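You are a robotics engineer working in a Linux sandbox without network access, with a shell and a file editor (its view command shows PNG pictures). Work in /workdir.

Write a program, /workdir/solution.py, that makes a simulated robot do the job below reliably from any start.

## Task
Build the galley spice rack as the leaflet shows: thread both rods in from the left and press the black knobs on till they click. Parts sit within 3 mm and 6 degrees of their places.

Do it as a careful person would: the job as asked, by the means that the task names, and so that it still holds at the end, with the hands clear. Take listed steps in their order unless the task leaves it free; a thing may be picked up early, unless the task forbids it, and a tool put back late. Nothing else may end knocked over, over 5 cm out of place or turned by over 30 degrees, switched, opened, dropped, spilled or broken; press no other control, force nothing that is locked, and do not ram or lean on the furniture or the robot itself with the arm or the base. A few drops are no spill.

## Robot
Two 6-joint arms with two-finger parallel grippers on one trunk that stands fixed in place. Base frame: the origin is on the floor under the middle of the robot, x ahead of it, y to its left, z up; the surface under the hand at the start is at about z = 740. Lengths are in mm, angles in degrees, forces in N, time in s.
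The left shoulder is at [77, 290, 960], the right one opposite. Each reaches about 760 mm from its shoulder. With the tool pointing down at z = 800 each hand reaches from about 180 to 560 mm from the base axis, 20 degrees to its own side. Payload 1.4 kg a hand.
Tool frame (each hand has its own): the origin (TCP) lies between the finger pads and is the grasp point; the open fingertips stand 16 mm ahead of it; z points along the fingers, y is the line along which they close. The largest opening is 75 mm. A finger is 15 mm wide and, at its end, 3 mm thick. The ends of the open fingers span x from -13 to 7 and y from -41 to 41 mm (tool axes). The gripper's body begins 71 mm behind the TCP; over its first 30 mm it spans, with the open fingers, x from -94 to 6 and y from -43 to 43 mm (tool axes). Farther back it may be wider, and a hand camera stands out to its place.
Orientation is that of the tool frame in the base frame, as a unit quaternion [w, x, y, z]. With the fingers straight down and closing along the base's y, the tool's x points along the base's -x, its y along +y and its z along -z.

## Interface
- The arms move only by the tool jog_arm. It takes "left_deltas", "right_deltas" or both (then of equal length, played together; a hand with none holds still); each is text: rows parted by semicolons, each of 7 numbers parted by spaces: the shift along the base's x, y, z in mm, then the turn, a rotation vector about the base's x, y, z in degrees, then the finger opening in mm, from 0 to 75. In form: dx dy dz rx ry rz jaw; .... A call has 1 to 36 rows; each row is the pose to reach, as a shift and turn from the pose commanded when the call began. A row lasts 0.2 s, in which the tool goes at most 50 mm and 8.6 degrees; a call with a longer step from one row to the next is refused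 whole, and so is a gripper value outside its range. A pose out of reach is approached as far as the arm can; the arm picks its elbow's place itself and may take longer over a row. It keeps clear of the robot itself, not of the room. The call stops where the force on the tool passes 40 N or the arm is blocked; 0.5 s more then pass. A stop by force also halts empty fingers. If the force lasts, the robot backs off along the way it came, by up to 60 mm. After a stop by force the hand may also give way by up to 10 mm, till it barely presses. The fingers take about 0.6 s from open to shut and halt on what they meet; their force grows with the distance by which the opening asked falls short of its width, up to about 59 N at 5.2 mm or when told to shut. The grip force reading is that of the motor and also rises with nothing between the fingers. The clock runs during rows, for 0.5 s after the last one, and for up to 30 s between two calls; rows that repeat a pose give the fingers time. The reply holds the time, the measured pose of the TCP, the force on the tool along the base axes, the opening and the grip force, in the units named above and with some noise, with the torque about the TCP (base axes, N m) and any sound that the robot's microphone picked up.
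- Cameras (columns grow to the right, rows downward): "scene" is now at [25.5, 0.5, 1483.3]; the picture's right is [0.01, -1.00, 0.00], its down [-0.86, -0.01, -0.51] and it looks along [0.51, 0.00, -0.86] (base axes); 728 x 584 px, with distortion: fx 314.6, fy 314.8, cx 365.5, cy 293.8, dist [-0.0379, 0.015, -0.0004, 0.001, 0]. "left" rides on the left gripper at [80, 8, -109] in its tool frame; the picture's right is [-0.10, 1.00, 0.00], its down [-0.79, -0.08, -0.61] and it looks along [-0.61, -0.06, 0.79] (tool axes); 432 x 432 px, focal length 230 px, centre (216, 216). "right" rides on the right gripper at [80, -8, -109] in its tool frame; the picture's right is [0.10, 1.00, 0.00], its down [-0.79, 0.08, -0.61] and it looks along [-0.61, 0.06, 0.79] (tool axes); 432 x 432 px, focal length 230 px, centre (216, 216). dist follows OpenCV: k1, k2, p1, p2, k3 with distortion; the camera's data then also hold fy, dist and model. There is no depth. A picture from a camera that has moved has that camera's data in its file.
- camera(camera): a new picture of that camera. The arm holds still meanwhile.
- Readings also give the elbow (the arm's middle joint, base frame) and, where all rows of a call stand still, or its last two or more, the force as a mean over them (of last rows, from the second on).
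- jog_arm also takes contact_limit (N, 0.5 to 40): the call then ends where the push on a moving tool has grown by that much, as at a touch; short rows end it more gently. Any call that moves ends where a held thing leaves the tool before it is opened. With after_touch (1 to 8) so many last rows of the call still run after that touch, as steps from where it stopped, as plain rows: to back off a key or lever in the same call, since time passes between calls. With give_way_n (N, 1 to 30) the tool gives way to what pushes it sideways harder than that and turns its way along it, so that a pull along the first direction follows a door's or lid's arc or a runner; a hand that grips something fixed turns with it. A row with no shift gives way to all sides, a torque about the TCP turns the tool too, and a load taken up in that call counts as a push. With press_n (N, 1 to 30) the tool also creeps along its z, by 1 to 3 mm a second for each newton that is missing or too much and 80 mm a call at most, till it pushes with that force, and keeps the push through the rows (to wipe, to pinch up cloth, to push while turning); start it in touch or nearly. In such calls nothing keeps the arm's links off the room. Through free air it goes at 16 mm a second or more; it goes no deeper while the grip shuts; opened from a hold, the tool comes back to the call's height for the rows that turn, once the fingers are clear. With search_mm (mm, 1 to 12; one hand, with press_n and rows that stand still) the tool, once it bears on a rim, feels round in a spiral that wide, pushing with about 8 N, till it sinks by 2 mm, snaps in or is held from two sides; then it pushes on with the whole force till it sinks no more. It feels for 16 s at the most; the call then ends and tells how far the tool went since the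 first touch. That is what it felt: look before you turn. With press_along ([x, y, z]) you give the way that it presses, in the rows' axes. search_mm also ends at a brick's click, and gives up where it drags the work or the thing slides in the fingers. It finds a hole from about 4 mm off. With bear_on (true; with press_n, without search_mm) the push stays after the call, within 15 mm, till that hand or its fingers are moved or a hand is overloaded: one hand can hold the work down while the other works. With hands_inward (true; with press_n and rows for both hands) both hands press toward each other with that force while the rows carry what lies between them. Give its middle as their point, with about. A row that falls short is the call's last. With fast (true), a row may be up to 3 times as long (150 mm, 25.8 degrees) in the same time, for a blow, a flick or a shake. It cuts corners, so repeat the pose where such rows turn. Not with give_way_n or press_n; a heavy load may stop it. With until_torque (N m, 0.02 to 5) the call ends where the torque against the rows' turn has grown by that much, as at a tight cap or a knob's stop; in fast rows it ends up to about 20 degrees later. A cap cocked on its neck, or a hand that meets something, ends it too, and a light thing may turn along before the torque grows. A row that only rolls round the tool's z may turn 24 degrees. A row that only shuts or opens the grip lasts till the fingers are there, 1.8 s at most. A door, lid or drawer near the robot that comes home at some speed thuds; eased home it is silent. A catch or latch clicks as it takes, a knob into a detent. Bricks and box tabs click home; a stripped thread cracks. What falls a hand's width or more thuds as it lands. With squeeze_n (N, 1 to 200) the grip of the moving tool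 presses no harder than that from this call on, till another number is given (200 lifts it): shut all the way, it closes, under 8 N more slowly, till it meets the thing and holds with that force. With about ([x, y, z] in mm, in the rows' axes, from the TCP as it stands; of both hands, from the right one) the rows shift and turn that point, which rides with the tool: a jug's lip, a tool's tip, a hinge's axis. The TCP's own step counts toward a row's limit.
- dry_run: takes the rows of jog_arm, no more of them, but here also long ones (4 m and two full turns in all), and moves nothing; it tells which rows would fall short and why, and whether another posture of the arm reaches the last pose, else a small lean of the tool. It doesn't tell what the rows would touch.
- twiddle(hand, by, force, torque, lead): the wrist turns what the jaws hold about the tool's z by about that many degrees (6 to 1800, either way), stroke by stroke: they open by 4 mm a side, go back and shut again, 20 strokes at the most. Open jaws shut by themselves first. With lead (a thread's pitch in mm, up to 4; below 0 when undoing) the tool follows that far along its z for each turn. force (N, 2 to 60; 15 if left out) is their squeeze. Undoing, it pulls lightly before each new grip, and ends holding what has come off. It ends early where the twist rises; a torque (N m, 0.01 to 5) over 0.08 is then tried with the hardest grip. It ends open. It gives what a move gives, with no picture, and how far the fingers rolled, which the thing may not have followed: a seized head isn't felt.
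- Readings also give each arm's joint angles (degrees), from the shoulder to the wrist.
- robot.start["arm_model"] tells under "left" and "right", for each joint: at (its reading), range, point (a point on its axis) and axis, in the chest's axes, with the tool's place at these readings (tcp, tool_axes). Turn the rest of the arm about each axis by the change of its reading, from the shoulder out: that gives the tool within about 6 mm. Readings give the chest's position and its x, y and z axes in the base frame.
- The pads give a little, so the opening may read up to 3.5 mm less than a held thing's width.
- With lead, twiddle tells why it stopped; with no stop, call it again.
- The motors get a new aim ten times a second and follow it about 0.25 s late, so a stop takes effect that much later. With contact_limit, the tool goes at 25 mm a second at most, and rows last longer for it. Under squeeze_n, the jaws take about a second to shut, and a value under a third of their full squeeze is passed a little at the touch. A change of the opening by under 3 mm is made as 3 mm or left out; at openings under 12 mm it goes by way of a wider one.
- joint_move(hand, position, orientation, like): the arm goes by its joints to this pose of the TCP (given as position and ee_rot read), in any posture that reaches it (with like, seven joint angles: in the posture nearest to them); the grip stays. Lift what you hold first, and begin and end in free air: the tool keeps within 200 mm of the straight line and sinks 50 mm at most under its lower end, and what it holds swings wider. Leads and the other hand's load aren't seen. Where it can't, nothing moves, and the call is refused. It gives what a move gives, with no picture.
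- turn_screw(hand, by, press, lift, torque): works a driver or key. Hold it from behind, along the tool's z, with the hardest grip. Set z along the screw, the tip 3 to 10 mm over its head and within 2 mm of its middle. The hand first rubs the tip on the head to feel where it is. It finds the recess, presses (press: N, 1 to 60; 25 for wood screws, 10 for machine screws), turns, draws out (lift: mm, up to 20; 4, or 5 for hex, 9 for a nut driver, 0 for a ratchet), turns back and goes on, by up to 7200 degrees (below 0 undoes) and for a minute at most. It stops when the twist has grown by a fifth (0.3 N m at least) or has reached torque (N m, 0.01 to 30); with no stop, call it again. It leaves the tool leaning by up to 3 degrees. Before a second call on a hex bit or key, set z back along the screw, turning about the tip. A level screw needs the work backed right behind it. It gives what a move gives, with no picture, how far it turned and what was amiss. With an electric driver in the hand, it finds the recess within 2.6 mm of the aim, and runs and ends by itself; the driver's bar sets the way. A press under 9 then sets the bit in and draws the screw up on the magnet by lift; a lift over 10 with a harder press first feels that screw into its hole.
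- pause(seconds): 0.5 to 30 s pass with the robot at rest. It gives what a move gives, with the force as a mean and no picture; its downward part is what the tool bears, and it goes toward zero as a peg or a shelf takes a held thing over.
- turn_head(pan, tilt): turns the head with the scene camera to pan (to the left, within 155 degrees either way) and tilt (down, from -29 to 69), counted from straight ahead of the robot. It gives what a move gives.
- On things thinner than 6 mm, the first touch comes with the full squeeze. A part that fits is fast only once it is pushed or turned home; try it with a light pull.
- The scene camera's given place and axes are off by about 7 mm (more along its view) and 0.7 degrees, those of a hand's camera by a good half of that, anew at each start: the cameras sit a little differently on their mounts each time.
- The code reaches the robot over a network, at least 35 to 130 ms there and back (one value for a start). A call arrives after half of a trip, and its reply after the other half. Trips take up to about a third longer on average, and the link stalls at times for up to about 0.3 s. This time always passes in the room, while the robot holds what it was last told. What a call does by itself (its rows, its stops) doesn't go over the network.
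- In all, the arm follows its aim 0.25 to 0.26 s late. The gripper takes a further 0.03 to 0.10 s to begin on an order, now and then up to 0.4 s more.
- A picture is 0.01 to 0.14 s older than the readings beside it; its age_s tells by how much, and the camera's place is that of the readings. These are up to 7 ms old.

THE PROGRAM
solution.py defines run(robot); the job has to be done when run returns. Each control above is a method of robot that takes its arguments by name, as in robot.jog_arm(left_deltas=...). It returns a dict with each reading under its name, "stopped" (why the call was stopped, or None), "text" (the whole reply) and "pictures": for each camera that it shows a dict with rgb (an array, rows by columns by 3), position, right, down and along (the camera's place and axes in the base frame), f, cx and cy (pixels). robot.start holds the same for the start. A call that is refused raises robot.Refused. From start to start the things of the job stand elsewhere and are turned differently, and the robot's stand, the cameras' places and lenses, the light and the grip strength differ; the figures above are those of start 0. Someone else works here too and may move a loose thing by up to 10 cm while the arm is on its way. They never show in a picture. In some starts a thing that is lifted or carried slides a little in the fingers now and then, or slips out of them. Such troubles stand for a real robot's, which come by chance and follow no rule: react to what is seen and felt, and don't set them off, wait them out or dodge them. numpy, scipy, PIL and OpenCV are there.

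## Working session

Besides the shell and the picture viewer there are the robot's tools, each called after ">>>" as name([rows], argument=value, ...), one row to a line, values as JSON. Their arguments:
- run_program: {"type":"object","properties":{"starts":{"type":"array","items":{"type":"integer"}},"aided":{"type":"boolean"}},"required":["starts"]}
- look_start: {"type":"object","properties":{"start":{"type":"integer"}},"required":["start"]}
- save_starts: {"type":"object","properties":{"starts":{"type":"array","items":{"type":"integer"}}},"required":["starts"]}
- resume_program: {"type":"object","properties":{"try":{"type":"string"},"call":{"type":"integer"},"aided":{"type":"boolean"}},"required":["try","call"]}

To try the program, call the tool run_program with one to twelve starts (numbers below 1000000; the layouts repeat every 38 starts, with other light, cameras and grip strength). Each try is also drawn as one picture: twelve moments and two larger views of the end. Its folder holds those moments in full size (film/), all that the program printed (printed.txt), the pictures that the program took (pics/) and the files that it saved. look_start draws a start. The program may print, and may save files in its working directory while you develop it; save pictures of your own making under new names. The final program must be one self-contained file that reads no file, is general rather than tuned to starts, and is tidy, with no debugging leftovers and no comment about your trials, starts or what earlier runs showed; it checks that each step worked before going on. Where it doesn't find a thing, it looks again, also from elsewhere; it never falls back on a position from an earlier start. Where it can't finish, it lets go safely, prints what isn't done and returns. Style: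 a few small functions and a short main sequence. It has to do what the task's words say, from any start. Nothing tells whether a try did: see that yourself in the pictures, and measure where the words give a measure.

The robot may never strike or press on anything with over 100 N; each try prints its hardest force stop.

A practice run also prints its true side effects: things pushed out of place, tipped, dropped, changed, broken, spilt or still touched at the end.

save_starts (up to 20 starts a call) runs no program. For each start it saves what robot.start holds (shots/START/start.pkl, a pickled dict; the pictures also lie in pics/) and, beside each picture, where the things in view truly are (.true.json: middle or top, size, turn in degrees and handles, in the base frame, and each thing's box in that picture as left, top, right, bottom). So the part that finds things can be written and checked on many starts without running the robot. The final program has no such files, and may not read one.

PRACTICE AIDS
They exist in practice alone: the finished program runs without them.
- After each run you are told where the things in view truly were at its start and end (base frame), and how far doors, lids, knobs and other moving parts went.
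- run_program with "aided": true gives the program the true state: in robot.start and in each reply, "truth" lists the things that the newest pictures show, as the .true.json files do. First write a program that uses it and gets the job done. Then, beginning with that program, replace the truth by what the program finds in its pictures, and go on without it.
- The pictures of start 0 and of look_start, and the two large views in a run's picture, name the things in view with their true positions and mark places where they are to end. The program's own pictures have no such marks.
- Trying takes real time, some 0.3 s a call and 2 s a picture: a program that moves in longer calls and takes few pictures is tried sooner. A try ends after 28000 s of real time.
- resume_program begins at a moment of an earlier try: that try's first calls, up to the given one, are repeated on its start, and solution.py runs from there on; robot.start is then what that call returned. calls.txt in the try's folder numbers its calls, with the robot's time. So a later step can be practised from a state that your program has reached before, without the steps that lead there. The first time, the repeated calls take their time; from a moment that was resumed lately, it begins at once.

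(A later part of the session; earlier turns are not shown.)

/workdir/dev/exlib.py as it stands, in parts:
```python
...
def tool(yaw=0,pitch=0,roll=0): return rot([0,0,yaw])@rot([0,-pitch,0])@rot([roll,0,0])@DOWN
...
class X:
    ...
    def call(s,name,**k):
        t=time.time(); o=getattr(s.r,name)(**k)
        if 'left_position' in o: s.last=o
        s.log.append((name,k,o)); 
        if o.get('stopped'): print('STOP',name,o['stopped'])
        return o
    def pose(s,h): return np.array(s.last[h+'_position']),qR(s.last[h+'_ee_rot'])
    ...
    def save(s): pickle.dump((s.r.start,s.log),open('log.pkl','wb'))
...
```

View /workdir/pics/m.png

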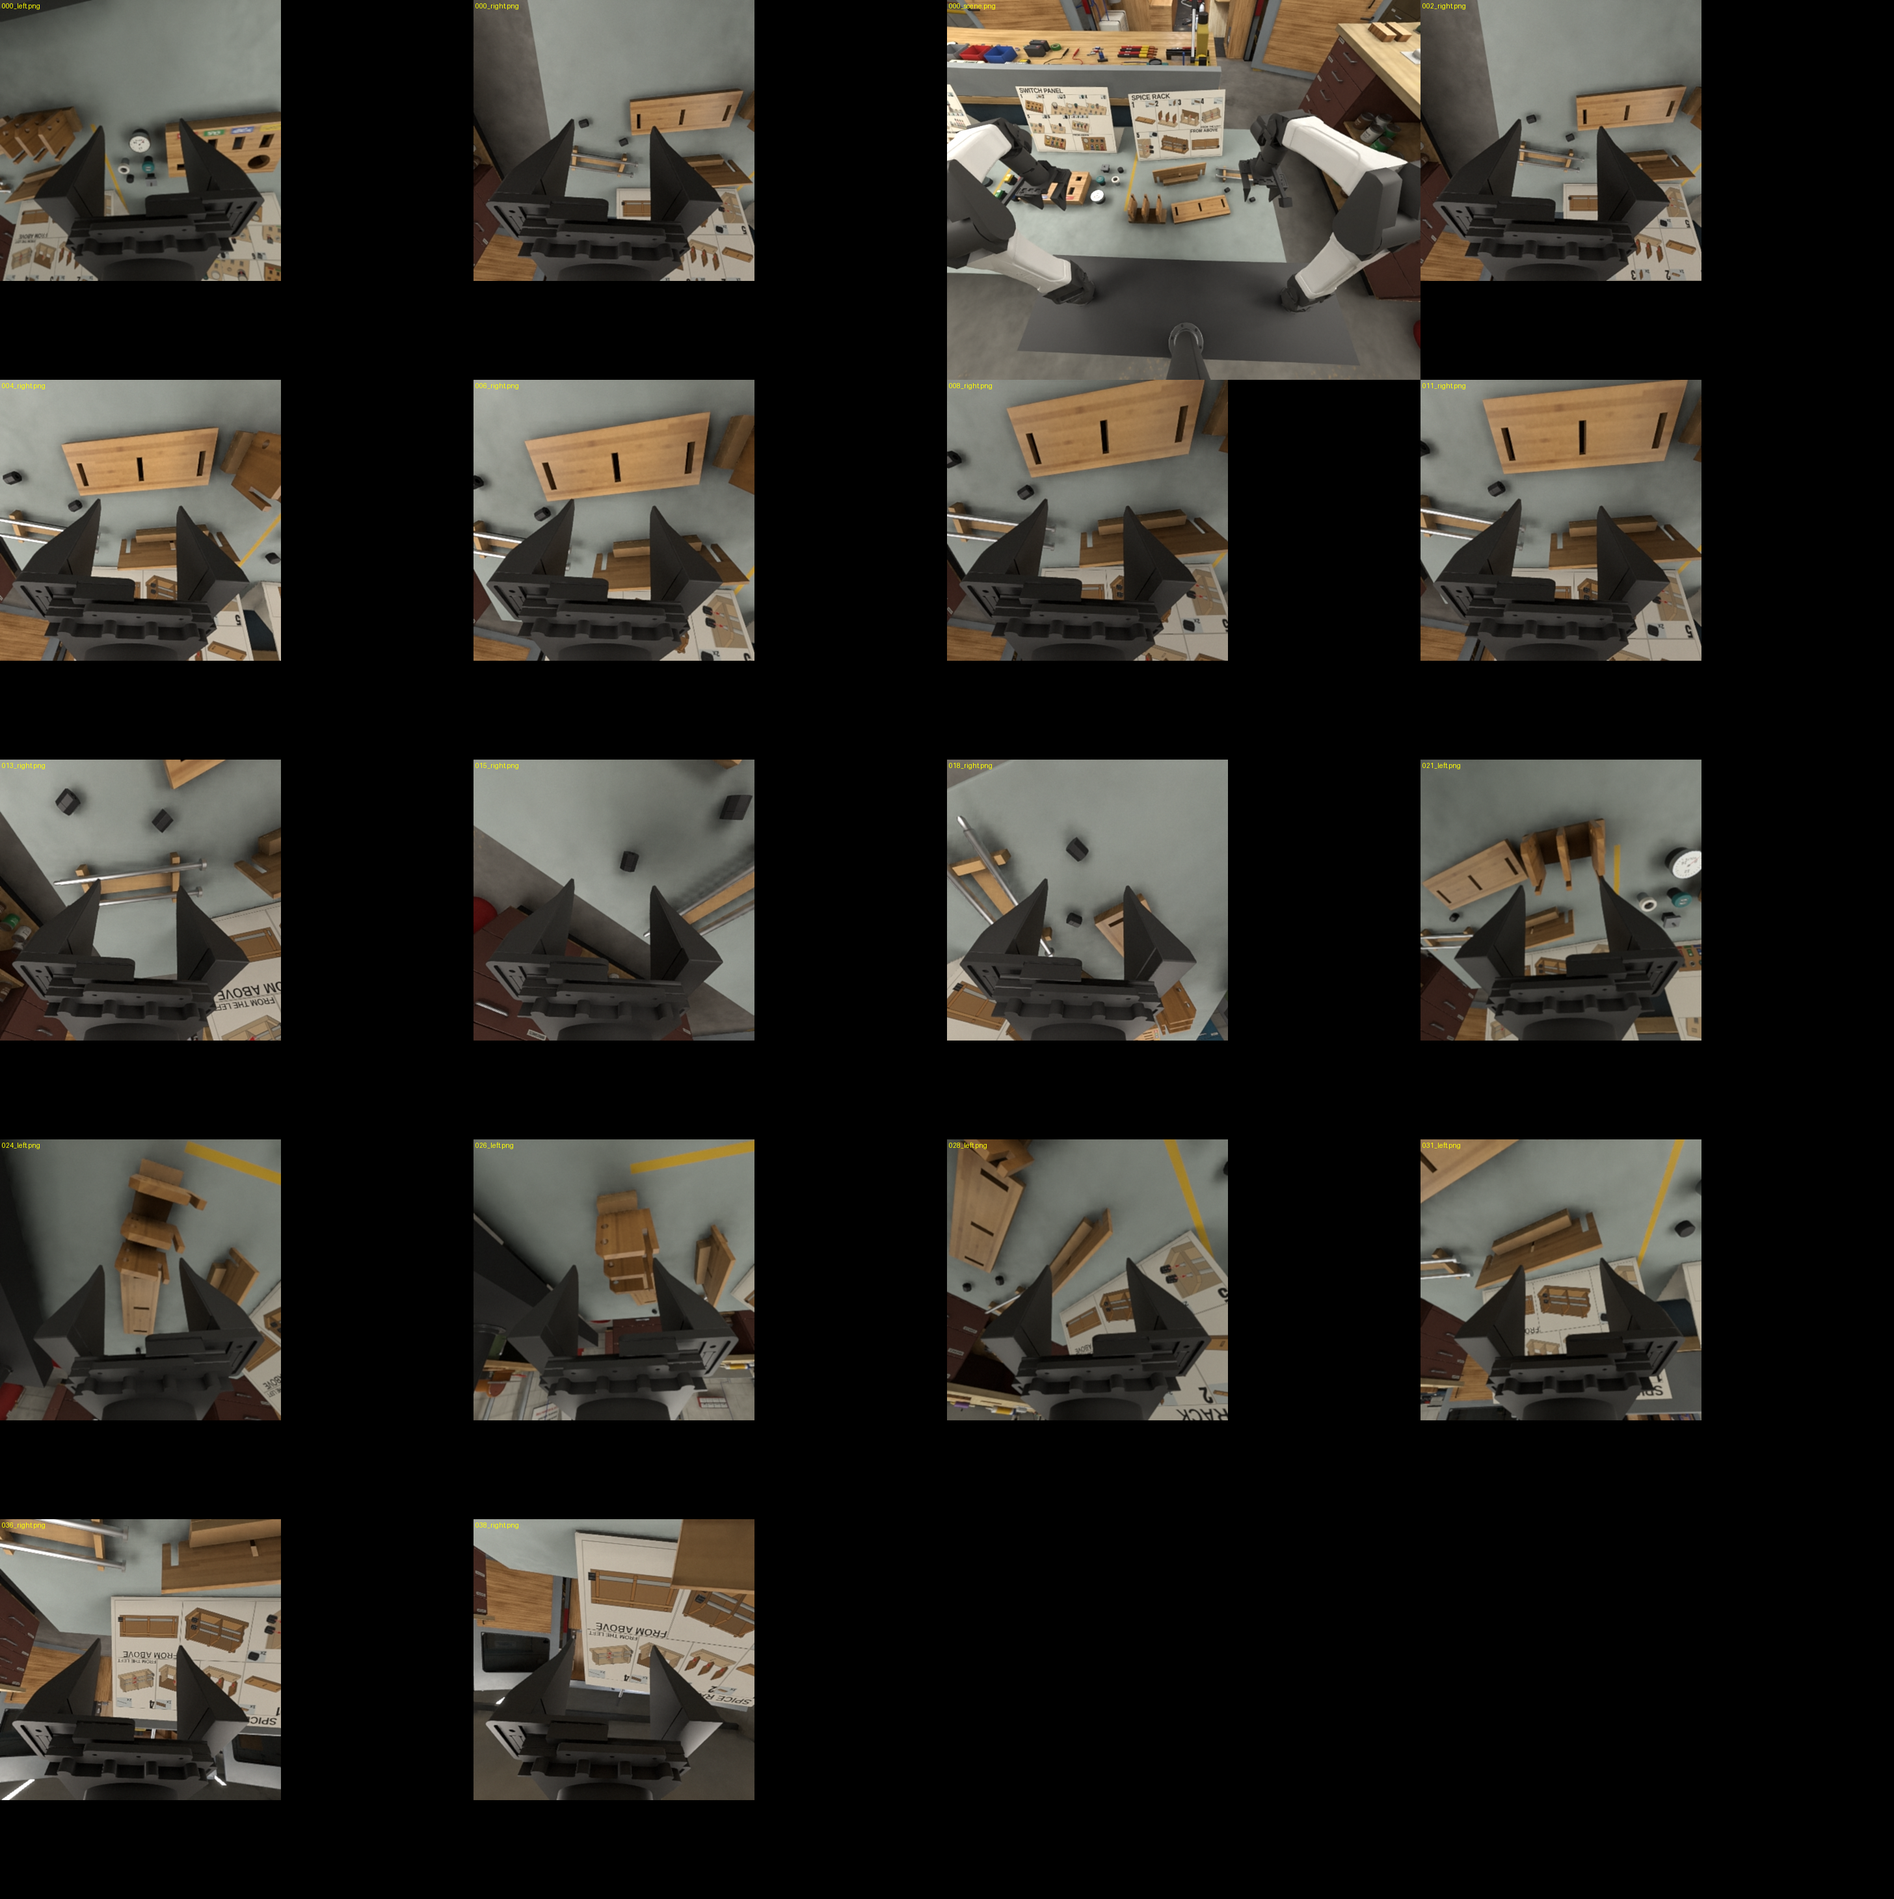

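```bash
cd /workdir; cat > dev/crop.py <<'E'
import sys, numpy as np
from PIL import Image, ImageDraw
def crops(items,out='/workdir/pics/m.png',cols=2,size=(700,500),gamma=0.8):
    W=Image.new('RGB',(size[0]*cols,size[1]*((len(items)+cols-1)//cols)))
    for k,(f,box) in enumerate(items):
        im=(Image.open(f) if isinstance(f,str) else Image.fromarray(f)).convert('RGB').crop(box); s=min(size[0]/im.width,size[1]/im.height)
        im=im.resize((int(im.width*s),int(im.height*s)),Image.BICUBIC)
        im=Image.fromarray((255*(np.asarray(im)/255.)**gamma).astype('uint8'))
        W.paste(im,((k%cols)*size[0],(k//cols)*size[1]))
    W.save(out)
E
python3 -c "
import sys; sys.path.insert(0,'dev')
from crop import *
d='runs/004_start4/pics/'
crops([(d+'011_right.png',(80,0,420,170)),(d+'013_right.png',(60,20,340,240)),(d+'024_left.png',(140,20,330,240)),(d+'026_left.png',(150,70,330,260)),(d+'031_left.png',(70,90,300,240)),(d+'018_right.png',(0,70,250,270))])
"
```

```text
(no output)
```

View /workdir/pics/m.png

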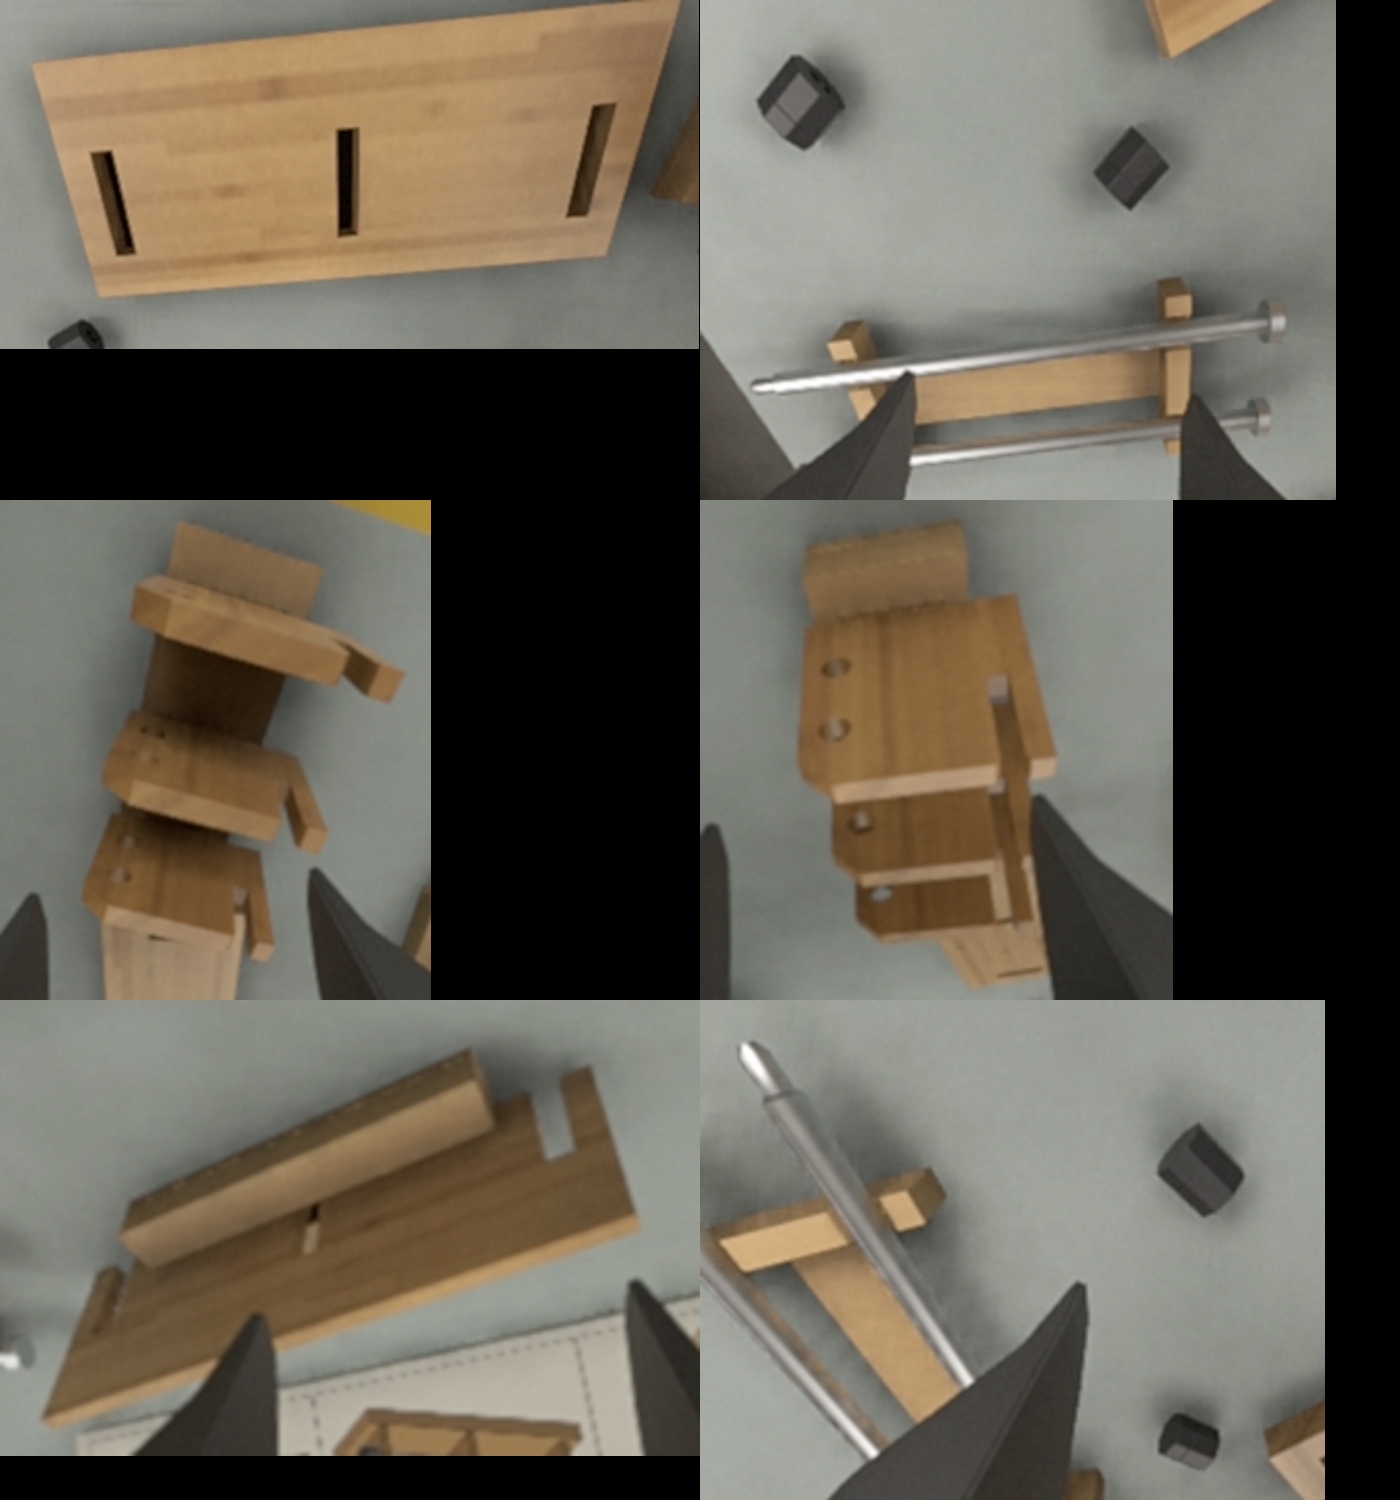

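```bash
cd /workdir; cat > dev/kin.py <<'E'
import numpy as np
from scipy.spatial.transform import Rotation as Rot
IDX=[0,1,3,4,5,6]
def qR(q): return Rot.from_quat([q[1],q[2],q[3],q[0]]).as_matrix()
def rot(v): return Rot.from_rotvec(np.radians(v)).as_matrix()
def rv(R): return np.degrees(Rot.from_matrix(R).as_rotvec())
class Kin:
    def __init__(s,start,h):
        m=start['arm_model'][h]
        s.at=np.array(m['at'])[IDX]; s.rng=np.array(m['range'])[IDX]; s.pt=np.array(m['point'])[IDX]+[0,0,960]; s.ax=np.array(m['axis'])[IDX]
        s.ax/=np.linalg.norm(s.ax,axis=1)[:,None]
        s.p=np.array(m['tcp'])+[0,0,960]; s.R=Rot.from_matrix(np.array(m['tool_axes']).T).as_matrix()
    def fk(s,q,jac=False):
        R=np.eye(3);t=np.zeros(3);A=[];P=[]
        for i in range(6):
            A.append(R@s.ax[i]);P.append(R@s.pt[i]+t)
            Ri=rot(s.ax[i]*(q[i]-s.at[i])); t=t+R@(s.pt[i]-Ri@s.pt[i]); R=R@Ri
        p=R@s.p+t; Rt=R@s.R
        if not jac: return p,Rt
        A=np.array(A);P=np.array(P)
        return p,Rt,np.vstack([np.cross(A,p-P).T*np.pi/180,A.T]),P
    def ik(s,p,R,q0=None):
        q=np.array(s.at if q0 is None else q0,float)
        for i in range(60):
            p0,R0,J,_=s.fk(q,True); e=np.r_[p-p0,rv(R@R0.T)]
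            if np.abs(e).max()<1e-3: break
            W=np.array([1,1,1,4,4,4.])[:,None]; Jw=J*W
            d=np.linalg.solve(Jw.T@Jw+1e-3*np.eye(6),Jw.T@(e*W[:,0])); q=q+d*min(1,20/np.abs(d).max())
        return q,np.abs(e).max()
E
cat > dev/t1.py <<'E'
import pickle,sys,json; sys.path.insert(0,'/workdir/dev')
from kin import *
np.set_printoptions(precision=2,suppress=True,linewidth=160)
st,log=pickle.load(open('runs/004_start4/log.pkl','rb'))
K={h:Kin(st,h) for h in ['left','right']}
for h in K:
    k=K[h]; p,R,J,P=k.fk(np.array([0,0,90,0,90,0.]),True); print(h,p,R,P,J[3:].T,sep='\n')
for n,a,o in log[::3]:
    if 'left_position' not in o: continue
    h='left' if 'left_deltas' in a else 'right'
    q=np.array(o[h+'_joint angles'])[IDX]; p,R,J,P=K[h].fk(q,True)
    tau=J[:3].T@np.array(o[h+'_wrist_force'])*180/np.pi/1000+J[3:].T@np.array(o[h+'_wrist_torque'])
    print(h,p-o[h+'_position'],rv(R@qR(o[h+'_ee_rot']).T),tau)
for s in range(38):
    T={}
    for c in ['scene','left','right']:
        for t in json.load(open(f'shots/{s}/pics/000_{c}.true.json'))['things']: T[(t['name'],tuple(t['centre']))]=t
    print(s,[(k[0][-5:],int(k[1][0]),int(k[1][1]),int(t['yaw'])) for k,t in T.items() if k[0] in('power outlet','rack back board','guard rail rod')])
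E
python3 dev/t1.py; cat runs/004_start4/calls.txt | head -12 | cut -c1-200
```

```text
left
[ 565.33  300.01 1240.06]
[[ 0.  0.  1.]
 [ 0.  1. -0.]
 [-1.  0.  0.]]
[[  60.    300.    919.1 ]
 [  80.04  300.    960.  ]
 [  80.    299.94 1224.  ]
 [ 324.99  299.92 1284.03]
 [ 398.94  300.03 1323.5 ]
 [ 434.31  300.05 1284.01]]
[[ 0.  0. -1.]
 [-0.  1.  0.]
 [-0.  1.  0.]
 [-0.  1.  0.]
 [-0.  0.  1.]
 [-1.  0. -0.]]
right
[ 565.2  -299.98 1240.01]
[[ 0. -0.  1.]
 [-0.  1.  0.]
 [-1. -0.  0.]]
[[  60.   -300.    919.1 ]
 [  80.01 -299.98  960.  ]
 [  79.94 -299.97 1224.01]
 [ 324.96 -299.94 1283.98]
 [ 398.93 -299.95 1323.48]
 [ 434.26 -299.99 1284.01]]
[[ 0.  0.  1.]
 [-0.  1.  0.]
 [-0.  1. -0.]
 [-0.  1.  0.]
 [ 0.  0. -1.]
 [ 1.  0.  0.]]
right [-0.24  0.21  0.12] [ 0.08 -0.06 -0.05] [-0.1   0.77  1.31  0.42  0.17 -0.09]
right [-0.01 -0.13  0.37] [ 0.05  0.01 -0.04] [ 0.17  0.38  1.03  1.02  0.01 -0.08]
right [ 0.21 -0.07 -0.33] [-0.04 -0.04 -0.08] [-0.2  -0.71 -2.76 -2.17  0.02  0.28]
left [-0.08 -0.34 -0.32] [ 0.01 -0.01 -0.09] [-0.46 -0.69 -2.39 -1.56  0.2  -0.21]
left [0.36 0.11 0.01] [-0.04  0.01 -0.06] [-0.04 -0.95 -2.47 -1.58 -0.06  0.16]
0 [('board', 598, 96, -89), ('l rod', 559, -191, -72), ('l rod', 605, -177, -72), ('utlet', 515, 380, -90)]
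1 [('board', 551, 167, -111), ('l rod', 549, -252, -97), ('l rod', 597, -258, -97), ('utlet', 515, 330, -90)]
2 [('board', 691, 105, -80), ('l rod', 645, -228, -105), ('l rod', 691, -240, -105), ('utlet', 615, 280, -90)]
3 [('board', 667, 127, -118), ('l rod', 675, -271, -94), ('l rod', 723, -275, -94), ('utlet', 615, 280, -90)]
4 [('board', 553, 44, -76), ('l rod', 549, -234, -96), ('l rod', 597, -238, -96), ('utlet', 515, 330, -90)]
5 [('board', 576, 29, -98), ('l rod', 568, -281, -75), ('l rod', 614, -269, -75), ('utlet', 515, 280, -90)]
6 [('board', 573, 62, -124), ('l rod', 558, -270, -117), ('l rod', 600, -292, -116), ('utlet', 515, 280, -90)]
7 [('board', 604, 94, -81), ('l rod', 559, -181, -93), ('l rod', 607, -183, -93), ('utlet', 515, 330, -90)]
8 [('board', 613, 116, -70), ('l rod', 595, -190, -93), ('l rod', 643, -192, -93), ('utlet', 515, 330, -90)]
9 [('board', 544, 153, -72), ('l rod', 544, -170, -88), ('l rod', 592, -168, -88), ('utlet', 515, 330, -90)]
10 [('board', 579, 129, -98), ('l rod', 595, -201, -114), ('l rod', 638, -220, -114)]
11 [('board', 601, 279, -59), ('l rod', 623, -123, -88), ('l rod', 671, -121, -88), ('utlet', 565, 430, -90)]
12 [('board', 628, 82, -109), ('l rod', 570, -223, -87), ('l rod', 618, -221, -87), ('utlet', 565, 330, -90)]
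13 [('board', 591, 97, -68), ('l rod', 552, -188, -116), ('l rod', 595, -209, -116), ('utlet', 515, 330, -90)]
14 [('board', 610, 147, -75), ('l rod', 595, -154, -106), ('l rod', 641, -167, -106), ('utlet', 565, 380, -90)]
15 [('board', 548, 152, -88), ('l rod', 566, -203, -90), ('l rod', 614, -203, -90), ('utlet', 515, 330, -90)]
16 [('board', 549, 91, -58), ('l rod', 544, -168, -99), ('l rod', 592, -175, -99), ('utlet', 515, 380, -90)]
17 [('board', 590, 100, -99), ('l rod', 547, -315, -82), ('l rod', 595, -308, -82), ('utlet', 515, 280, -90)]
18 [('board', 582, -26, -71), ('l rod', 560, -292, -94), ('l rod', 608, -296, -94), ('utlet', 515, 230, -90)]
19 [('board', 562, 180, -117), ('l rod', 562, -178, -110), ('l rod', 607, -194, -110), ('utlet', 515, 380, -90)]
20 [('board', 561, 153, -103), ('l rod', 571, -133, -88), ('l rod', 618, -131, -88), ('utlet', 515, 330, -90)]
21 [('board', 624, 123, -96), ('l rod', 633, -158, -101), ('l rod', 680, -167, -101), ('utlet', 565, 330, -90)]
22 [('board', 636, 236, -104), ('l rod', 658, -58, -104), ('l rod', 705, -69, -104)]
23 [('board', 556, 221, -98), ('l rod', 557, -102, -79), ('l rod', 604, -93, -79), ('utlet', 565, 380, -90)]
24 [('board', 622, 105, -93), ('l rod', 611, -165, -94), ('l rod', 659, -169, -94), ('utlet', 565, 380, -90)]
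25 [('board', 631, 12, -98), ('l rod', 600, -248, -90), ('l rod', 648, -248, -90), ('utlet', 565, 280, -90)]
26 [('board', 509, 149, -92), ('l rod', 562, -167, -77), ('l rod', 609, -157, -77), ('utlet', 515, 330, -90)]
27 [('board', 604, 113, -100), ('l rod', 579, -240, -97), ('l rod', 627, -246, -97), ('utlet', 565, 330, -90)]
28 [('board', 676, 7, -92), ('l rod', 582, -293, -78), ('l rod', 629, -283, -78), ('utlet', 565, 280, -90)]
29 [('board', 600, 241, -72), ('l rod', 537, -134, -101), ('l rod', 584, -143, -100), ('utlet', 515, 430, -90)]
30 [('board', 618, 79, -108), ('l rod', 528, -165, -94), ('l rod', 575, -168, -94), ('utlet', 515, 330, -90)]
31 [('board', 591, 65, -77), ('l rod', 566, -203, -90), ('l rod', 614, -203, -90), ('utlet', 515, 330, -90)]
32 [('board', 524, 6, -104), ('l rod', 531, -312, -82), ('l rod', 578, -305, -82), ('utlet', 515, 280, -90)]
33 [('board', 587, 208, -75), ('l rod', 543, -216, -100), ('l rod', 590, -224, -100), ('utlet', 515, 380, -90)]
34 [('board', 621, 2, -82), ('l rod', 571, -292, -77), ('l rod', 618, -281, -77), ('utlet', 565, 280, -90)]
35 [('board', 561, 10, -116), ('l rod', 549, -304, -97), ('l rod', 597, -310, -97), ('utlet', 515, 280, -90)]
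36 [('board', 604, 135, -85), ('l rod', 575, -147, -79), ('l rod', 622, -138, -79), ('utlet', 515, 330, -90)]
37 [('board', 535, 53, -74), ('l rod', 551, -224, -82), ('l rod', 599, -217, -82), ('utlet', 565, 380, -90)]
1 0.8 s jog_arm
2 0.9 s camera
3 2.5 s jog_arm
4 2.6 s camera
5 3.7 s jog_arm
6 3.8 s camera
7 4.8 s jog_arm
8 4.9 s camera
9 5.7 s jog_arm
10 5.8 s camera
11 7.5 s jog_arm
12 7.7 s camera
```

```bash
cd /workdir; cat > dev/ex2.py <<'E'
import sys; sys.path.insert(0,'/workdir/dev')
from kin import Kin, IDX
np.set_printoptions(precision=2,suppress=True,linewidth=160)
def run(robot):
    x=X(robot); h='right'; K=Kin(robot.start,h)
    cmd=list(x.pose(h)); qc=[K.ik(*cmd)[0]]; rec=[]
    def send(qs,tag,**k):
        rows=[]
        for q in qs:
            p,R=K.fk(q); rows.append(np.r_[p-cmd[0],rv(R@cmd[1].T),x.jaw[h]])
        o=x.rows(h,rows,**k); cmd[:]=K.fk(qs[-1]); qc[0]=np.array(qs[-1]); note(o,tag)
    def note(o,tag):
        q,_=K.ik(*x.pose(h),qc[0]); J=K.fk(q,True)[2]
        tau=J[:3].T@np.array(o[h+'_wrist_force'])*180/np.pi/1000+J[3:].T@np.array(o[h+'_wrist_torque'])
        rec.append((tag,qc[0].copy(),q,tau,o['t'])); print(tag,qc[0]-q,tau)
    def line(q1,n): return [qc[0]+(q1-qc[0])*i/n for i in range(1,n+1)]
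    try:
        q0,_=K.ik(np.array([360,-150,860]),tool(10,10))
        send(line(q0,8),'go')
        note(x.call('pause',seconds=1),'p1'); note(x.call('pause',seconds=5),'p5')
        d=np.array([.3,.3,.3,.7,.7,.7])
        for i in list(range(1,9))+list(range(7,-9,-1)): send([q0+d*i],f's{i}')
        send([q0],'back')
        a=np.array([1.2,1.5,1.5,3,3,3])
        for rep in range(2):
            send([q0+a*f for f in (1,1,-.85,-.85,.7,.7,-.6,-.6,.5,.5,-.4,-.4,.3,.3,-.2,-.2,0)],'dither')
            a=-a
        for rep in range(2):
            send([q0+a*f for f in (.7,-.7,.65,-.6,.55,-.5,.45,-.4,.35,-.3,.25,-.2,0)],'fastdither')
            a=-a
        send([q0]*4,'still')
        for k in range(4):
            send(line(q0+d*10*(-1)**k,3),'fast'); send(line(q0+d*10*(-1)**(k+1),15),'slow'); send(line(q0,2),'ret')
    finally: x.save(); pickle.dump(rec,open('rec.pkl','wb'))
E
cat dev/exlib.py dev/ex2.py > solution.py
```

```text
(no output)
```

>>> run_program(starts=[4])

```text
start 4: the program crashed; ended at 30 s after 28 calls; force stops 0; side effects: none; picture: runs/005_start4/film.png
truly, at the start (base frame, mm): spice rack base middle [395.0, -49.0, 749.0], turned 103.0 degrees; rack upright middle [363.0, 219.0, 797.0], turned -90.0 degrees; rack upright middle [363.0, 167.0, 797.0], turned -90.0 degrees; rack upright middle [363.0, 115.0, 797.0], turned -90.0 degrees; rack back board middle [553.0, 44.0, 788.0], turned -76.0 degrees; guard rail rod middle [549.0, -234.0, 761.0], turned -96.0 degrees; guard rail rod middle [597.0, -238.0, 761.0], turned -96.0 degrees; rail end knob middle [493.0, -171.0, 750.0], turned 126.0 degrees; rail end knob middle [448.0, -276.0, 750.0], turned 115.0 degrees; battery gauge middle [430.0, 390.0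, 759.0], turned -90.0 degrees; charging outlet middle [515.0, 400.0, 760.0], turned -90.0 degrees; switch panel middle [470.0, 585.0, 765.0], turned -90.0 degrees; power outlet middle [515.0, 330.0, 760.0], turned -90.0 degrees; rail rest middle [573.0, -233.0, 751.0], turned -96.0 degrees; upright holder middle [356.0, 167.0, 751.0], turned -90.0 degrees; dimmer unit middle [590.0, 400.0, 762.0], turned -90.0 degrees
truly, at the end (base frame, mm): spice rack base middle [395.0, -49.0, 749.0], turned 103.0 degrees; rack upright middle [363.0, 219.0, 797.0], turned -90.0 degrees; rack upright middle [363.0, 167.0, 797.0], turned -90.0 degrees; rack upright middle [363.0, 115.0, 797.0], turned -90.0 degrees; rack back board middle [553.0, 44.0, 788.0], turned -76.0 degrees; guard rail rod middle [549.0, -234.0, 761.0], turned -96.0 degrees; guard rail rod middle [597.0, -238.0, 761.0], turned -96.0 degrees; rail end knob middle [493.0, -171.0, 750.0], turned 126.0 degrees; rail end knob middle [448.0, -276.0, 750.0], turned 115.0 degrees; rail rest middle [573.0, -233.0, 751.0], turned -96.0 degrees; battery gauge middle [430.0, 390.0, 759.0], turned -90.0 degrees; back board holder middle [553.0, 44.0, 752.0], turned -76.0 degrees; charging outlet middle [515.0, 400.0, 760.0], turned -90.0 degrees; switch panel middle [470.0, 585.0, 765.0], turned -90.0 degrees; power outlet middle [515.0, 330.0, 760.0], turned -90.0 degrees; upright holder middle [356.0, 167.0, 751.0], turned -90.0 degrees
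13]
s7 [0.52 1.26 0.63 1.12 1.09 0.99] [-0.55 -1.07 -0.65  0.09  0.25 -0.13]
s8 [0.46 1.15 0.78 1.12 1.03 0.93] [-0.38 -0.93 -0.85 -0.16  0.15 -0.12]
s7 [0.14 0.84 0.28 0.42 0.17 0.2 ] [-0.01 -0.01  1.03  0.88 -0.05 -0.05]
s6 [-0.05  0.56  0.03 -0.19 -0.47 -0.5 ] [-0.18 -0.19  0.34  0.44  0.14  0.01]
s5 [-0.21  0.2  -0.2  -0.93 -1.01 -0.83] [-0.26  0.37  1.28  0.88  0.14  0.01]
s4 [-0.43 -0.01 -0.54 -1.06 -0.94 -0.86] [ 0.41  0.56  1.    0.55 -0.18  0.08]
s3 [-0.48 -0.39 -0.7  -1.34 -0.93 -0.96] [ 0.15  0.86  1.56  0.86 -0.03  0.03]
s2 [-0.46 -0.6  -1.04 -1.   -0.9  -0.73] [ 0.24  0.67  0.98  0.48 -0.07  0.08]
s1 [-0.35 -0.83 -1.15 -1.   -0.82 -0.79] [ 0.68  1.26  1.56  0.57 -0.32  0.12]
s0 [-0.48 -1.16 -1.07 -1.19 -0.94 -0.74] [ 0.27  1.34  1.36  0.39 -0.1   0.13]
s-1 [-0.47 -1.42 -1.33 -1.08 -0.95 -1.03] [ 0.3   1.23  1.14  0.24 -0.08  0.08]
s-2 [-0.39 -1.74 -0.88 -1.33 -0.77 -0.8 ] [ 0.6   1.42  0.97 -0.01 -0.25  0.15]
s-3 [-0.69 -1.55 -1.32 -1.05 -1.17 -0.8 ] [ 0.3   1.66  1.24  0.12 -0.06  0.12]
s-4 [-0.62 -1.62 -1.19 -1.14 -1.01 -0.83] [ 0.26  1.26  0.83  0.02 -0.06  0.15]
s-5 [-0.57 -1.71 -1.3  -1.06 -1.03 -0.77] [ 0.61  1.48  1.16  0.18 -0.19  0.12]
s-6 [-0.46 -1.71 -1.09 -1.22 -0.85 -0.78] [ 0.23  1.34  0.84  0.01 -0.06  0.12]
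s-7 [-0.39 -1.5  -1.38 -0.91 -0.8  -0.63] [ 0.26  1.91  1.73  0.45 -0.01  0.07]
s-8 [-0.34 -1.58 -1.19 -1.12 -0.51 -0.53] [ 0.4   0.88  0.57  0.03 -0.08  0.12]
Traceback (most recent call last):
  File "solution.py", line 60, in run
    send([q0],'back')
    ~~~~^^^^^^^^^^^^^
  File "solution.py", line 48, in send
    o=x.rows(h,rows,**k); cmd[:]=K.fk(qs[-1]); qc[0]=np.array(qs[-1]); note(o,tag)
  File "solution.py", line 26, in rows
    return s.call('jog_arm',**{h+'_deltas':';'.join(' '.join(f'{a:.2f}' for a in r) for r in rows)},**k)
           ~~~~~~^^^^^^^^^^^^^^^^^^^^^^^^^^^^^^^^^^^^^^^^^^^^^^^^^^^^^^^^^^^^^^^^^^^^^^^^^^^^^^^^^^^^^^^
  File "solution.py", line 13, in call
    t=time.time(); o=getattr(s.r,name)(**k)
                     ~~~~~~~~~~~~~~~~~^^^^^
Refused: row 1 steps farther than a row can; nothing moved
```

```bash
cd /workdir; head -10 runs/005_start4/printed.txt; sed -i "s/send(\[q0\],'back')/send(line(q0,3),'back')/; s/for i in list(range(1,9))+list(range(7,-9,-1)): send/for i in [1]: send/; s/a=np.array(\[1.2,1.5,1.5,3,3,3\])/a=np.array([.9,2,1.6,1.8,1.6,1.5])/" dev/ex2.py; cat dev/exlib.py dev/ex2.py > solution.py
```

```text
go [ 0.38  0.95  0.89 -1.83  0.98  0.42] [-0.37 -0.92 -0.93 -0.16  0.17 -0.13]
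p1 [ 0.39  0.9   0.88 -1.04  0.96  0.46] [-0.23 -1.1  -1.15 -0.23  0.04 -0.11]
p5 [ 0.33  0.95  0.69 -0.95  0.84  0.41] [-0.29 -0.71 -0.47  0.1   0.11 -0.14]
s1 [ 0.45  1.12  0.96 -0.29  0.96  0.86] [-0.52 -0.97 -0.67  0.06  0.2  -0.17]
s2 [0.52 1.22 0.75 0.42 1.1  0.78] [-0.45 -1.1  -0.67  0.06  0.18 -0.15]
s3 [0.53 1.17 0.88 0.86 1.05 1.11] [-0.12 -0.77 -0.54 -0.05 -0.02 -0.08]
s4 [0.39 1.07 0.94 0.93 0.78 0.81] [-0.44 -0.74 -0.5  -0.01  0.18 -0.17]
s5 [0.59 1.1  0.86 0.89 1.15 1.02] [-0.34 -0.8  -0.57 -0.06  0.13 -0.12]
s6 [0.46 1.03 0.77 0.86 0.76 0.69] [-0.31 -0.51 -0.26  0.08  0.09 -0.13]
s7 [0.52 1.26 0.63 1.12 1.09 0.99] [-0.55 -1.07 -0.65  0.09  0.25 -0.13]
```

>>> run_program(starts=[5])

```text
start 5: the program crashed; ended at 11 s after 6 calls; force stops 0; side effects: none; picture: runs/006_start5/film.png
truly, at the start (base frame, mm): spice rack base middle [356.0, -98.0, 749.0], turned 100.0 degrees; rack upright middle [482.0, 191.0, 797.0], turned -118.0 degrees; rack upright middle [458.0, 145.0, 797.0], turned -118.0 degrees; rack upright middle [434.0, 99.0, 797.0], turned -118.0 degrees; rack back board middle [576.0, 29.0, 788.0], turned -98.0 degrees; guard rail rod middle [568.0, -281.0, 761.0], turned -75.0 degrees; guard rail rod middle [614.0, -269.0, 761.0], turned -75.0 degrees; rail end knob middle [327.0, -271.0, 750.0], turned 86.0 degrees; rail end knob middle [410.0, -340.0, 750.0], turned 92.0 degrees; battery gauge middle [430.0, 340.0, 759.0], turned -90.0 degrees; switch panel middle [470.0, 535.0, 765.0], turned -90.0 degrees; rail rest middle [590.0, -272.0, 751.0], turned -75.0 degrees; charging outlet middle [515.0, 350.0, 760.0], turned -90.0 degrees; power outlet middle [515.0, 280.0, 760.0], turned -90.0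 degrees; dimmer unit middle [590.0, 350.0, 762.0], turned -90.0 degrees; upright holder middle [452.0, 148.0, 751.0], turned -118.0 degrees
truly, at the end (base frame, mm): spice rack base middle [356.0, -98.0, 749.0], turned 100.0 degrees; rack upright middle [482.0, 191.0, 797.0], turned -118.0 degrees; rack upright middle [458.0, 145.0, 797.0], turned -118.0 degrees; rack upright middle [434.0, 99.0, 797.0], turned -118.0 degrees; rack back board middle [576.0, 29.0, 788.0], turned -98.0 degrees; guard rail rod middle [568.0, -281.0, 761.0], turned -75.0 degrees; guard rail rod middle [614.0, -269.0, 761.0], turned -75.0 degrees; rail end knob middle [327.0, -271.0, 750.0], turned 86.0 degrees; rail end knob middle [410.0, -340.0, 750.0], turned 92.0 degrees; battery gauge middle [430.0, 340.0, 759.0], turned -90.0 degrees; rail rest middle [590.0, -272.0, 751.0], turned -75.0 degrees; back board holder middle [576.0, 29.0, 752.0], turned -98.0 degrees; switch panel middle [470.0, 535.0, 765.0], turned -90.0 degrees; charging outlet middle [515.0, 350.0, 760.0], turned -90.0 degrees; upright holder middle [452.0, 148.0, 751.0], turned -118.0 degrees; power outlet middle [515.0, 280.0, 760.0], turned -90.0 degrees
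go [ 0.23  1.02  1.08 -2.09  0.99  0.75] [-0.64 -0.91 -0.62  0.12  0.3  -0.21]
p1 [ 0.22  1.08  0.98 -1.14  0.77  0.66] [-0.19 -0.95 -0.86 -0.07  0.06 -0.06]
p5 [ 0.18  0.99  0.93 -1.11  0.82  0.74] [-0.36 -0.78 -0.38  0.2   0.11 -0.14]
s1 [ 0.39  1.03  1.2  -0.45  0.95  0.8 ] [-0.56 -1.08 -0.83 -0.05  0.19 -0.12]
back [ 0.06  0.79  0.82 -1.07  0.09 -0.03] [ 0.11 -0.82 -0.66 -0.01 -0.15 -0.05]
Traceback (most recent call last):
  File "solution.py", line 63, in run
    send([q0+a*f for f in (1,1,-.85,-.85,.7,.7,-.6,-.6,.5,.5,-.4,-.4,.3,.3,-.2,-.2,0)],'dither')
    ~~~~^^^^^^^^^^^^^^^^^^^^^^^^^^^^^^^^^^^^^^^^^^^^^^^^^^^^^^^^^^^^^^^^^^^^^^^^^^^^^^^^^^^^^^^^
  File "solution.py", line 48, in send
    o=x.rows(h,rows,**k); cmd[:]=K.fk(qs[-1]); qc[0]=np.array(qs[-1]); note(o,tag)
  File "solution.py", line 26, in rows
    return s.call('jog_arm',**{h+'_deltas':';'.join(' '.join(f'{a:.2f}' for a in r) for r in rows)},**k)
           ~~~~~~^^^^^^^^^^^^^^^^^^^^^^^^^^^^^^^^^^^^^^^^^^^^^^^^^^^^^^^^^^^^^^^^^^^^^^^^^^^^^^^^^^^^^^^
  File "solution.py", line 13, in call
    t=time.time(); o=getattr(s.r,name)(**k)
                     ~~~~~~~~~~~~~~~~~^^^^^
Refused: row 3 steps farther than a row can; nothing moved
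```

```bash
cd /workdir; python3 -c "import mujoco" ; pip list 2>/dev/null | head -30; which gcc g++ cc; python3 - <<'E'
s=open('dev/ex2.py').read()
i=s.index("        note(x.call('pause',seconds=1)"); j=s.index("    finally")
s=s[:i]+'''        d=np.array([.3,.3,.3,.7,.7,.7])
        a=np.array([.9,2,-1.6,1.8,1.6,1.5])
        for rep in range(3):
            send([q0+a*f for f in (1,1,-.9,-.9,.8,.8,-.7,-.7,.6,.6,-.5,-.5,.4,.4,-.3,-.3,.2,.2,-.1,0)],'dither')
            a=-a
        for rep in range(3):
            send([q0+a*f for f in (1,-1,.95,-.9,.85,-.8,.75,-.7,.65,-.6,.55,-.5,.45,-.4,.35,-.3,.25,-.2,0)],'fastdither')
            a=-a
        for rep in range(3):
            send([q0+a*f for f in (1,-1,.8,-.7,.6,-.5,.4,-.3,0)],'shortdither')
            a=-a
        for k in range(4):
            sg=(-1)**k
            send(line(q0+a*2*sg,3),'fast'); send(line(q0,10),'slow'); send(line(q0+a*2*sg,3),'fast'); send(line(q0,2)+[q0]*2,'ret')
        for k in range(12):
            send([qc[0]+a*0.06],'tiny')
'''+s[j:]
open('dev/ex2.py','w').write(s)
E
cat dev/exlib.py dev/ex2.py > solution.py
```

```text
which: no gcc in (/usr/local/sbin:/usr/local/bin:/usr/sbin:/usr/bin:/sbin:/bin)
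which: no g++ in (/usr/local/sbin:/usr/local/bin:/usr/sbin:/usr/bin:/sbin:/bin)
which: no cc in (/usr/local/sbin:/usr/local/bin:/usr/sbin:/usr/bin:/sbin:/bin)
```

>>> run_program(starts=[5], aided=true)

```text
start 5: the program ran to its end; ended at 71 s after 38 calls; force stops 0; side effects: none; picture: runs/007_start5/film.png
truly, at the start (base frame, mm): spice rack base middle [356.0, -98.0, 749.0], turned 100.0 degrees; rack upright middle [482.0, 191.0, 797.0], turned -118.0 degrees; rack upright middle [458.0, 145.0, 797.0], turned -118.0 degrees; rack upright middle [434.0, 99.0, 797.0], turned -118.0 degrees; rack back board middle [576.0, 29.0, 788.0], turned -98.0 degrees; guard rail rod middle [568.0, -281.0, 761.0], turned -75.0 degrees; guard rail rod middle [614.0, -269.0, 761.0], turned -75.0 degrees; rail end knob middle [327.0, -271.0, 750.0], turned 86.0 degrees; rail end knob middle [410.0, -340.0, 750.0], turned 92.0 degrees; battery gauge middle [430.0, 340.0, 759.0], turned -90.0 degrees; switch panel middle [470.0, 535.0, 765.0], turned -90.0 degrees; rail rest middle [590.0, -272.0, 751.0], turned -75.0 degrees; charging outlet middle [515.0, 350.0, 760.0], turned -90.0 degrees; power outlet middle [515.0, 280.0, 760.0], turned -90.0 degrees; dimmer unit middle [590.0, 350.0, 762.0], turned -90.0 degrees; upright holder middle [452.0, 148.0, 751.0], turned -118.0 degrees
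truly, at the end (base frame, mm): spice rack base middle [356.0, -98.0, 749.0], turned 100.0 degrees; rack upright middle [482.0, 191.0, 797.0], turned -118.0 degrees; rack upright middle [458.0, 145.0, 797.0], turned -118.0 degrees; rack upright middle [434.0, 99.0, 797.0], turned -118.0 degrees; rack back board middle [576.0, 29.0, 788.0], turned -98.0 degrees; guard rail rod middle [568.0, -281.0, 761.0], turned -75.0 degrees; guard rail rod middle [614.0, -269.0, 761.0], turned -75.0 degrees; rail end knob middle [327.0, -271.0, 750.0], turned 86.0 degrees; rail end knob middle [410.0, -340.0, 750.0], turned 92.0 degrees; rail rest middle [590.0, -272.0, 751.0], turned -75.0 degrees; battery gauge middle [430.0, 340.0, 759.0], turned -90.0 degrees; back board holder middle [576.0, 29.0, 752.0], turned -98.0 degrees; switch panel middle [470.0, 535.0, 765.0], turned -90.0 degrees; charging outlet middle [515.0, 350.0, 760.0], turned -90.0 degrees; upright holder middle [452.0, 148.0, 751.0], turned -118.0 degrees; power outlet middle [515.0, 280.0, 760.0], turned -90.0 degrees
26 -0.05  0.    0.03] [ 0.09  0.07  0.14  0.08 -0.03  0.01]
shortdither [-0.03 -0.19 -0.17 -0.02 -0.06 -0.02] [-0.02  0.73  1.76  1.03  0.01 -0.07]
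shortdither [-0.02 -0.19 -0.12 -0.07 -0.06 -0.01] [ 0.13 -0.11 -0.49 -0.3  -0.1   0.06]
fast [-0.32 -1.77  1.05 -1.11 -1.01 -0.73] [ 0.08 -0.56 -2.58 -1.8   0.01  0.21]
slow [ 0.58  1.29 -1.44  1.15  1.03  0.76] [-0.25  1.18  3.02  1.82  0.16 -0.3 ]
fast [-0.37 -1.72  1.29 -1.51 -0.98 -0.78] [ 0.5  -0.29 -2.44 -1.87 -0.22  0.25]
ret [ 0.35  1.29 -1.48  1.06  0.67  0.57] [-0.25  0.88  2.75  1.78  0.07 -0.23]
fast [ 0.59  1.38 -1.61  1.43  1.04  1.03] [-0.42  1.03  2.92  1.86  0.19 -0.29]
slow [-0.51 -1.47  0.7  -0.87 -0.8  -0.95] [ 0.25 -0.37 -2.37 -1.79 -0.11  0.23]
fast [ 0.51  1.35 -1.44  1.29  1.03  0.95] [-0.18  1.08  2.72  1.67  0.05 -0.21]
ret [-0.47 -1.62  1.01 -1.06 -0.89 -0.78] [ 0.55 -0.59 -2.91 -2.12 -0.21  0.27]
fast [-0.53 -1.63  1.2  -1.43 -1.18 -1.04] [ 0.47 -0.61 -2.4  -1.67 -0.14  0.2 ]
slow [ 0.69  1.2  -1.4   1.09  1.09  0.87] [-0.31  1.08  3.07  1.94  0.15 -0.24]
fast [-0.72 -1.79  1.11 -1.26 -1.05 -1.01] [ 0.69 -0.3  -2.47 -1.89 -0.34  0.28]
ret [ 0.53  1.02 -1.11  0.97  0.69  0.62] [-0.53  0.79  2.36  1.51  0.21 -0.25]
fast [ 0.45  0.99 -1.01  1.06  0.96  0.78] [-0.59  1.14  2.87  1.75  0.25 -0.23]
slow [-0.54 -1.66  0.84 -0.97 -0.86 -0.97] [ 0.48 -0.42 -2.39 -1.8  -0.22  0.27]
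fast [ 0.53  1.18 -1.02  0.98  1.18  0.97] [-0.12  1.08  3.18  2.09  0.02 -0.22]
ret [-0.53 -1.56  0.8  -0.89 -0.8  -0.97] [ 0.44 -0.38 -2.17 -1.63 -0.18  0.21]
tiny [-0.59 -1.69  0.88 -0.97 -0.89 -1.06] [ 0.3  -0.15 -1.99 -1.61 -0.13  0.21]
tiny [-0.51 -1.65  0.94 -0.84 -0.73 -0.91] [ 0.5  -0.56 -2.45 -1.74 -0.21  0.25]
tiny [-0.47 -1.41  0.67 -0.68 -0.79 -0.89] [ 0.6  -0.55 -2.64 -1.89 -0.27  0.29]
tiny [-0.51 -1.52  0.75 -0.78 -0.88 -0.97] [ 0.48 -0.55 -2.64 -1.9  -0.2   0.24]
tiny [-0.39 -1.4   0.64 -0.72 -0.77 -0.79] [ 0.32 -0.78 -2.78 -1.89 -0.17  0.26]
tiny [-0.44 -1.43  0.61 -0.65 -0.8  -0.87] [ 0.61 -0.74 -2.6  -1.74 -0.27  0.22]
tiny [-0.48 -1.54  0.69 -0.75 -0.89 -0.94] [ 0.45 -0.39 -2.39 -1.79 -0.16  0.2 ]
tiny [-0.54 -1.47  0.65 -0.76 -0.92 -1.05] [ 0.47 -0.56 -2.82 -2.03 -0.2   0.22]
tiny [-0.47 -1.59  0.77 -0.84 -0.88 -0.9 ] [ 0.48 -0.74 -2.8  -1.91 -0.2   0.23]
tiny [-0.51 -1.7   0.85 -0.95 -0.98 -0.98] [-0.01 -0.38 -2.62 -2.    0.06  0.22]
tiny [-0.5  -1.45  0.53 -0.67 -0.82 -1.02] [ 0.51 -0.55 -2.88 -2.14 -0.21  0.24]
tiny [-0.57 -1.62  0.68 -0.78 -0.91 -1.01] [ 0.38 -0.66 -2.84 -2.01 -0.14  0.23]
```

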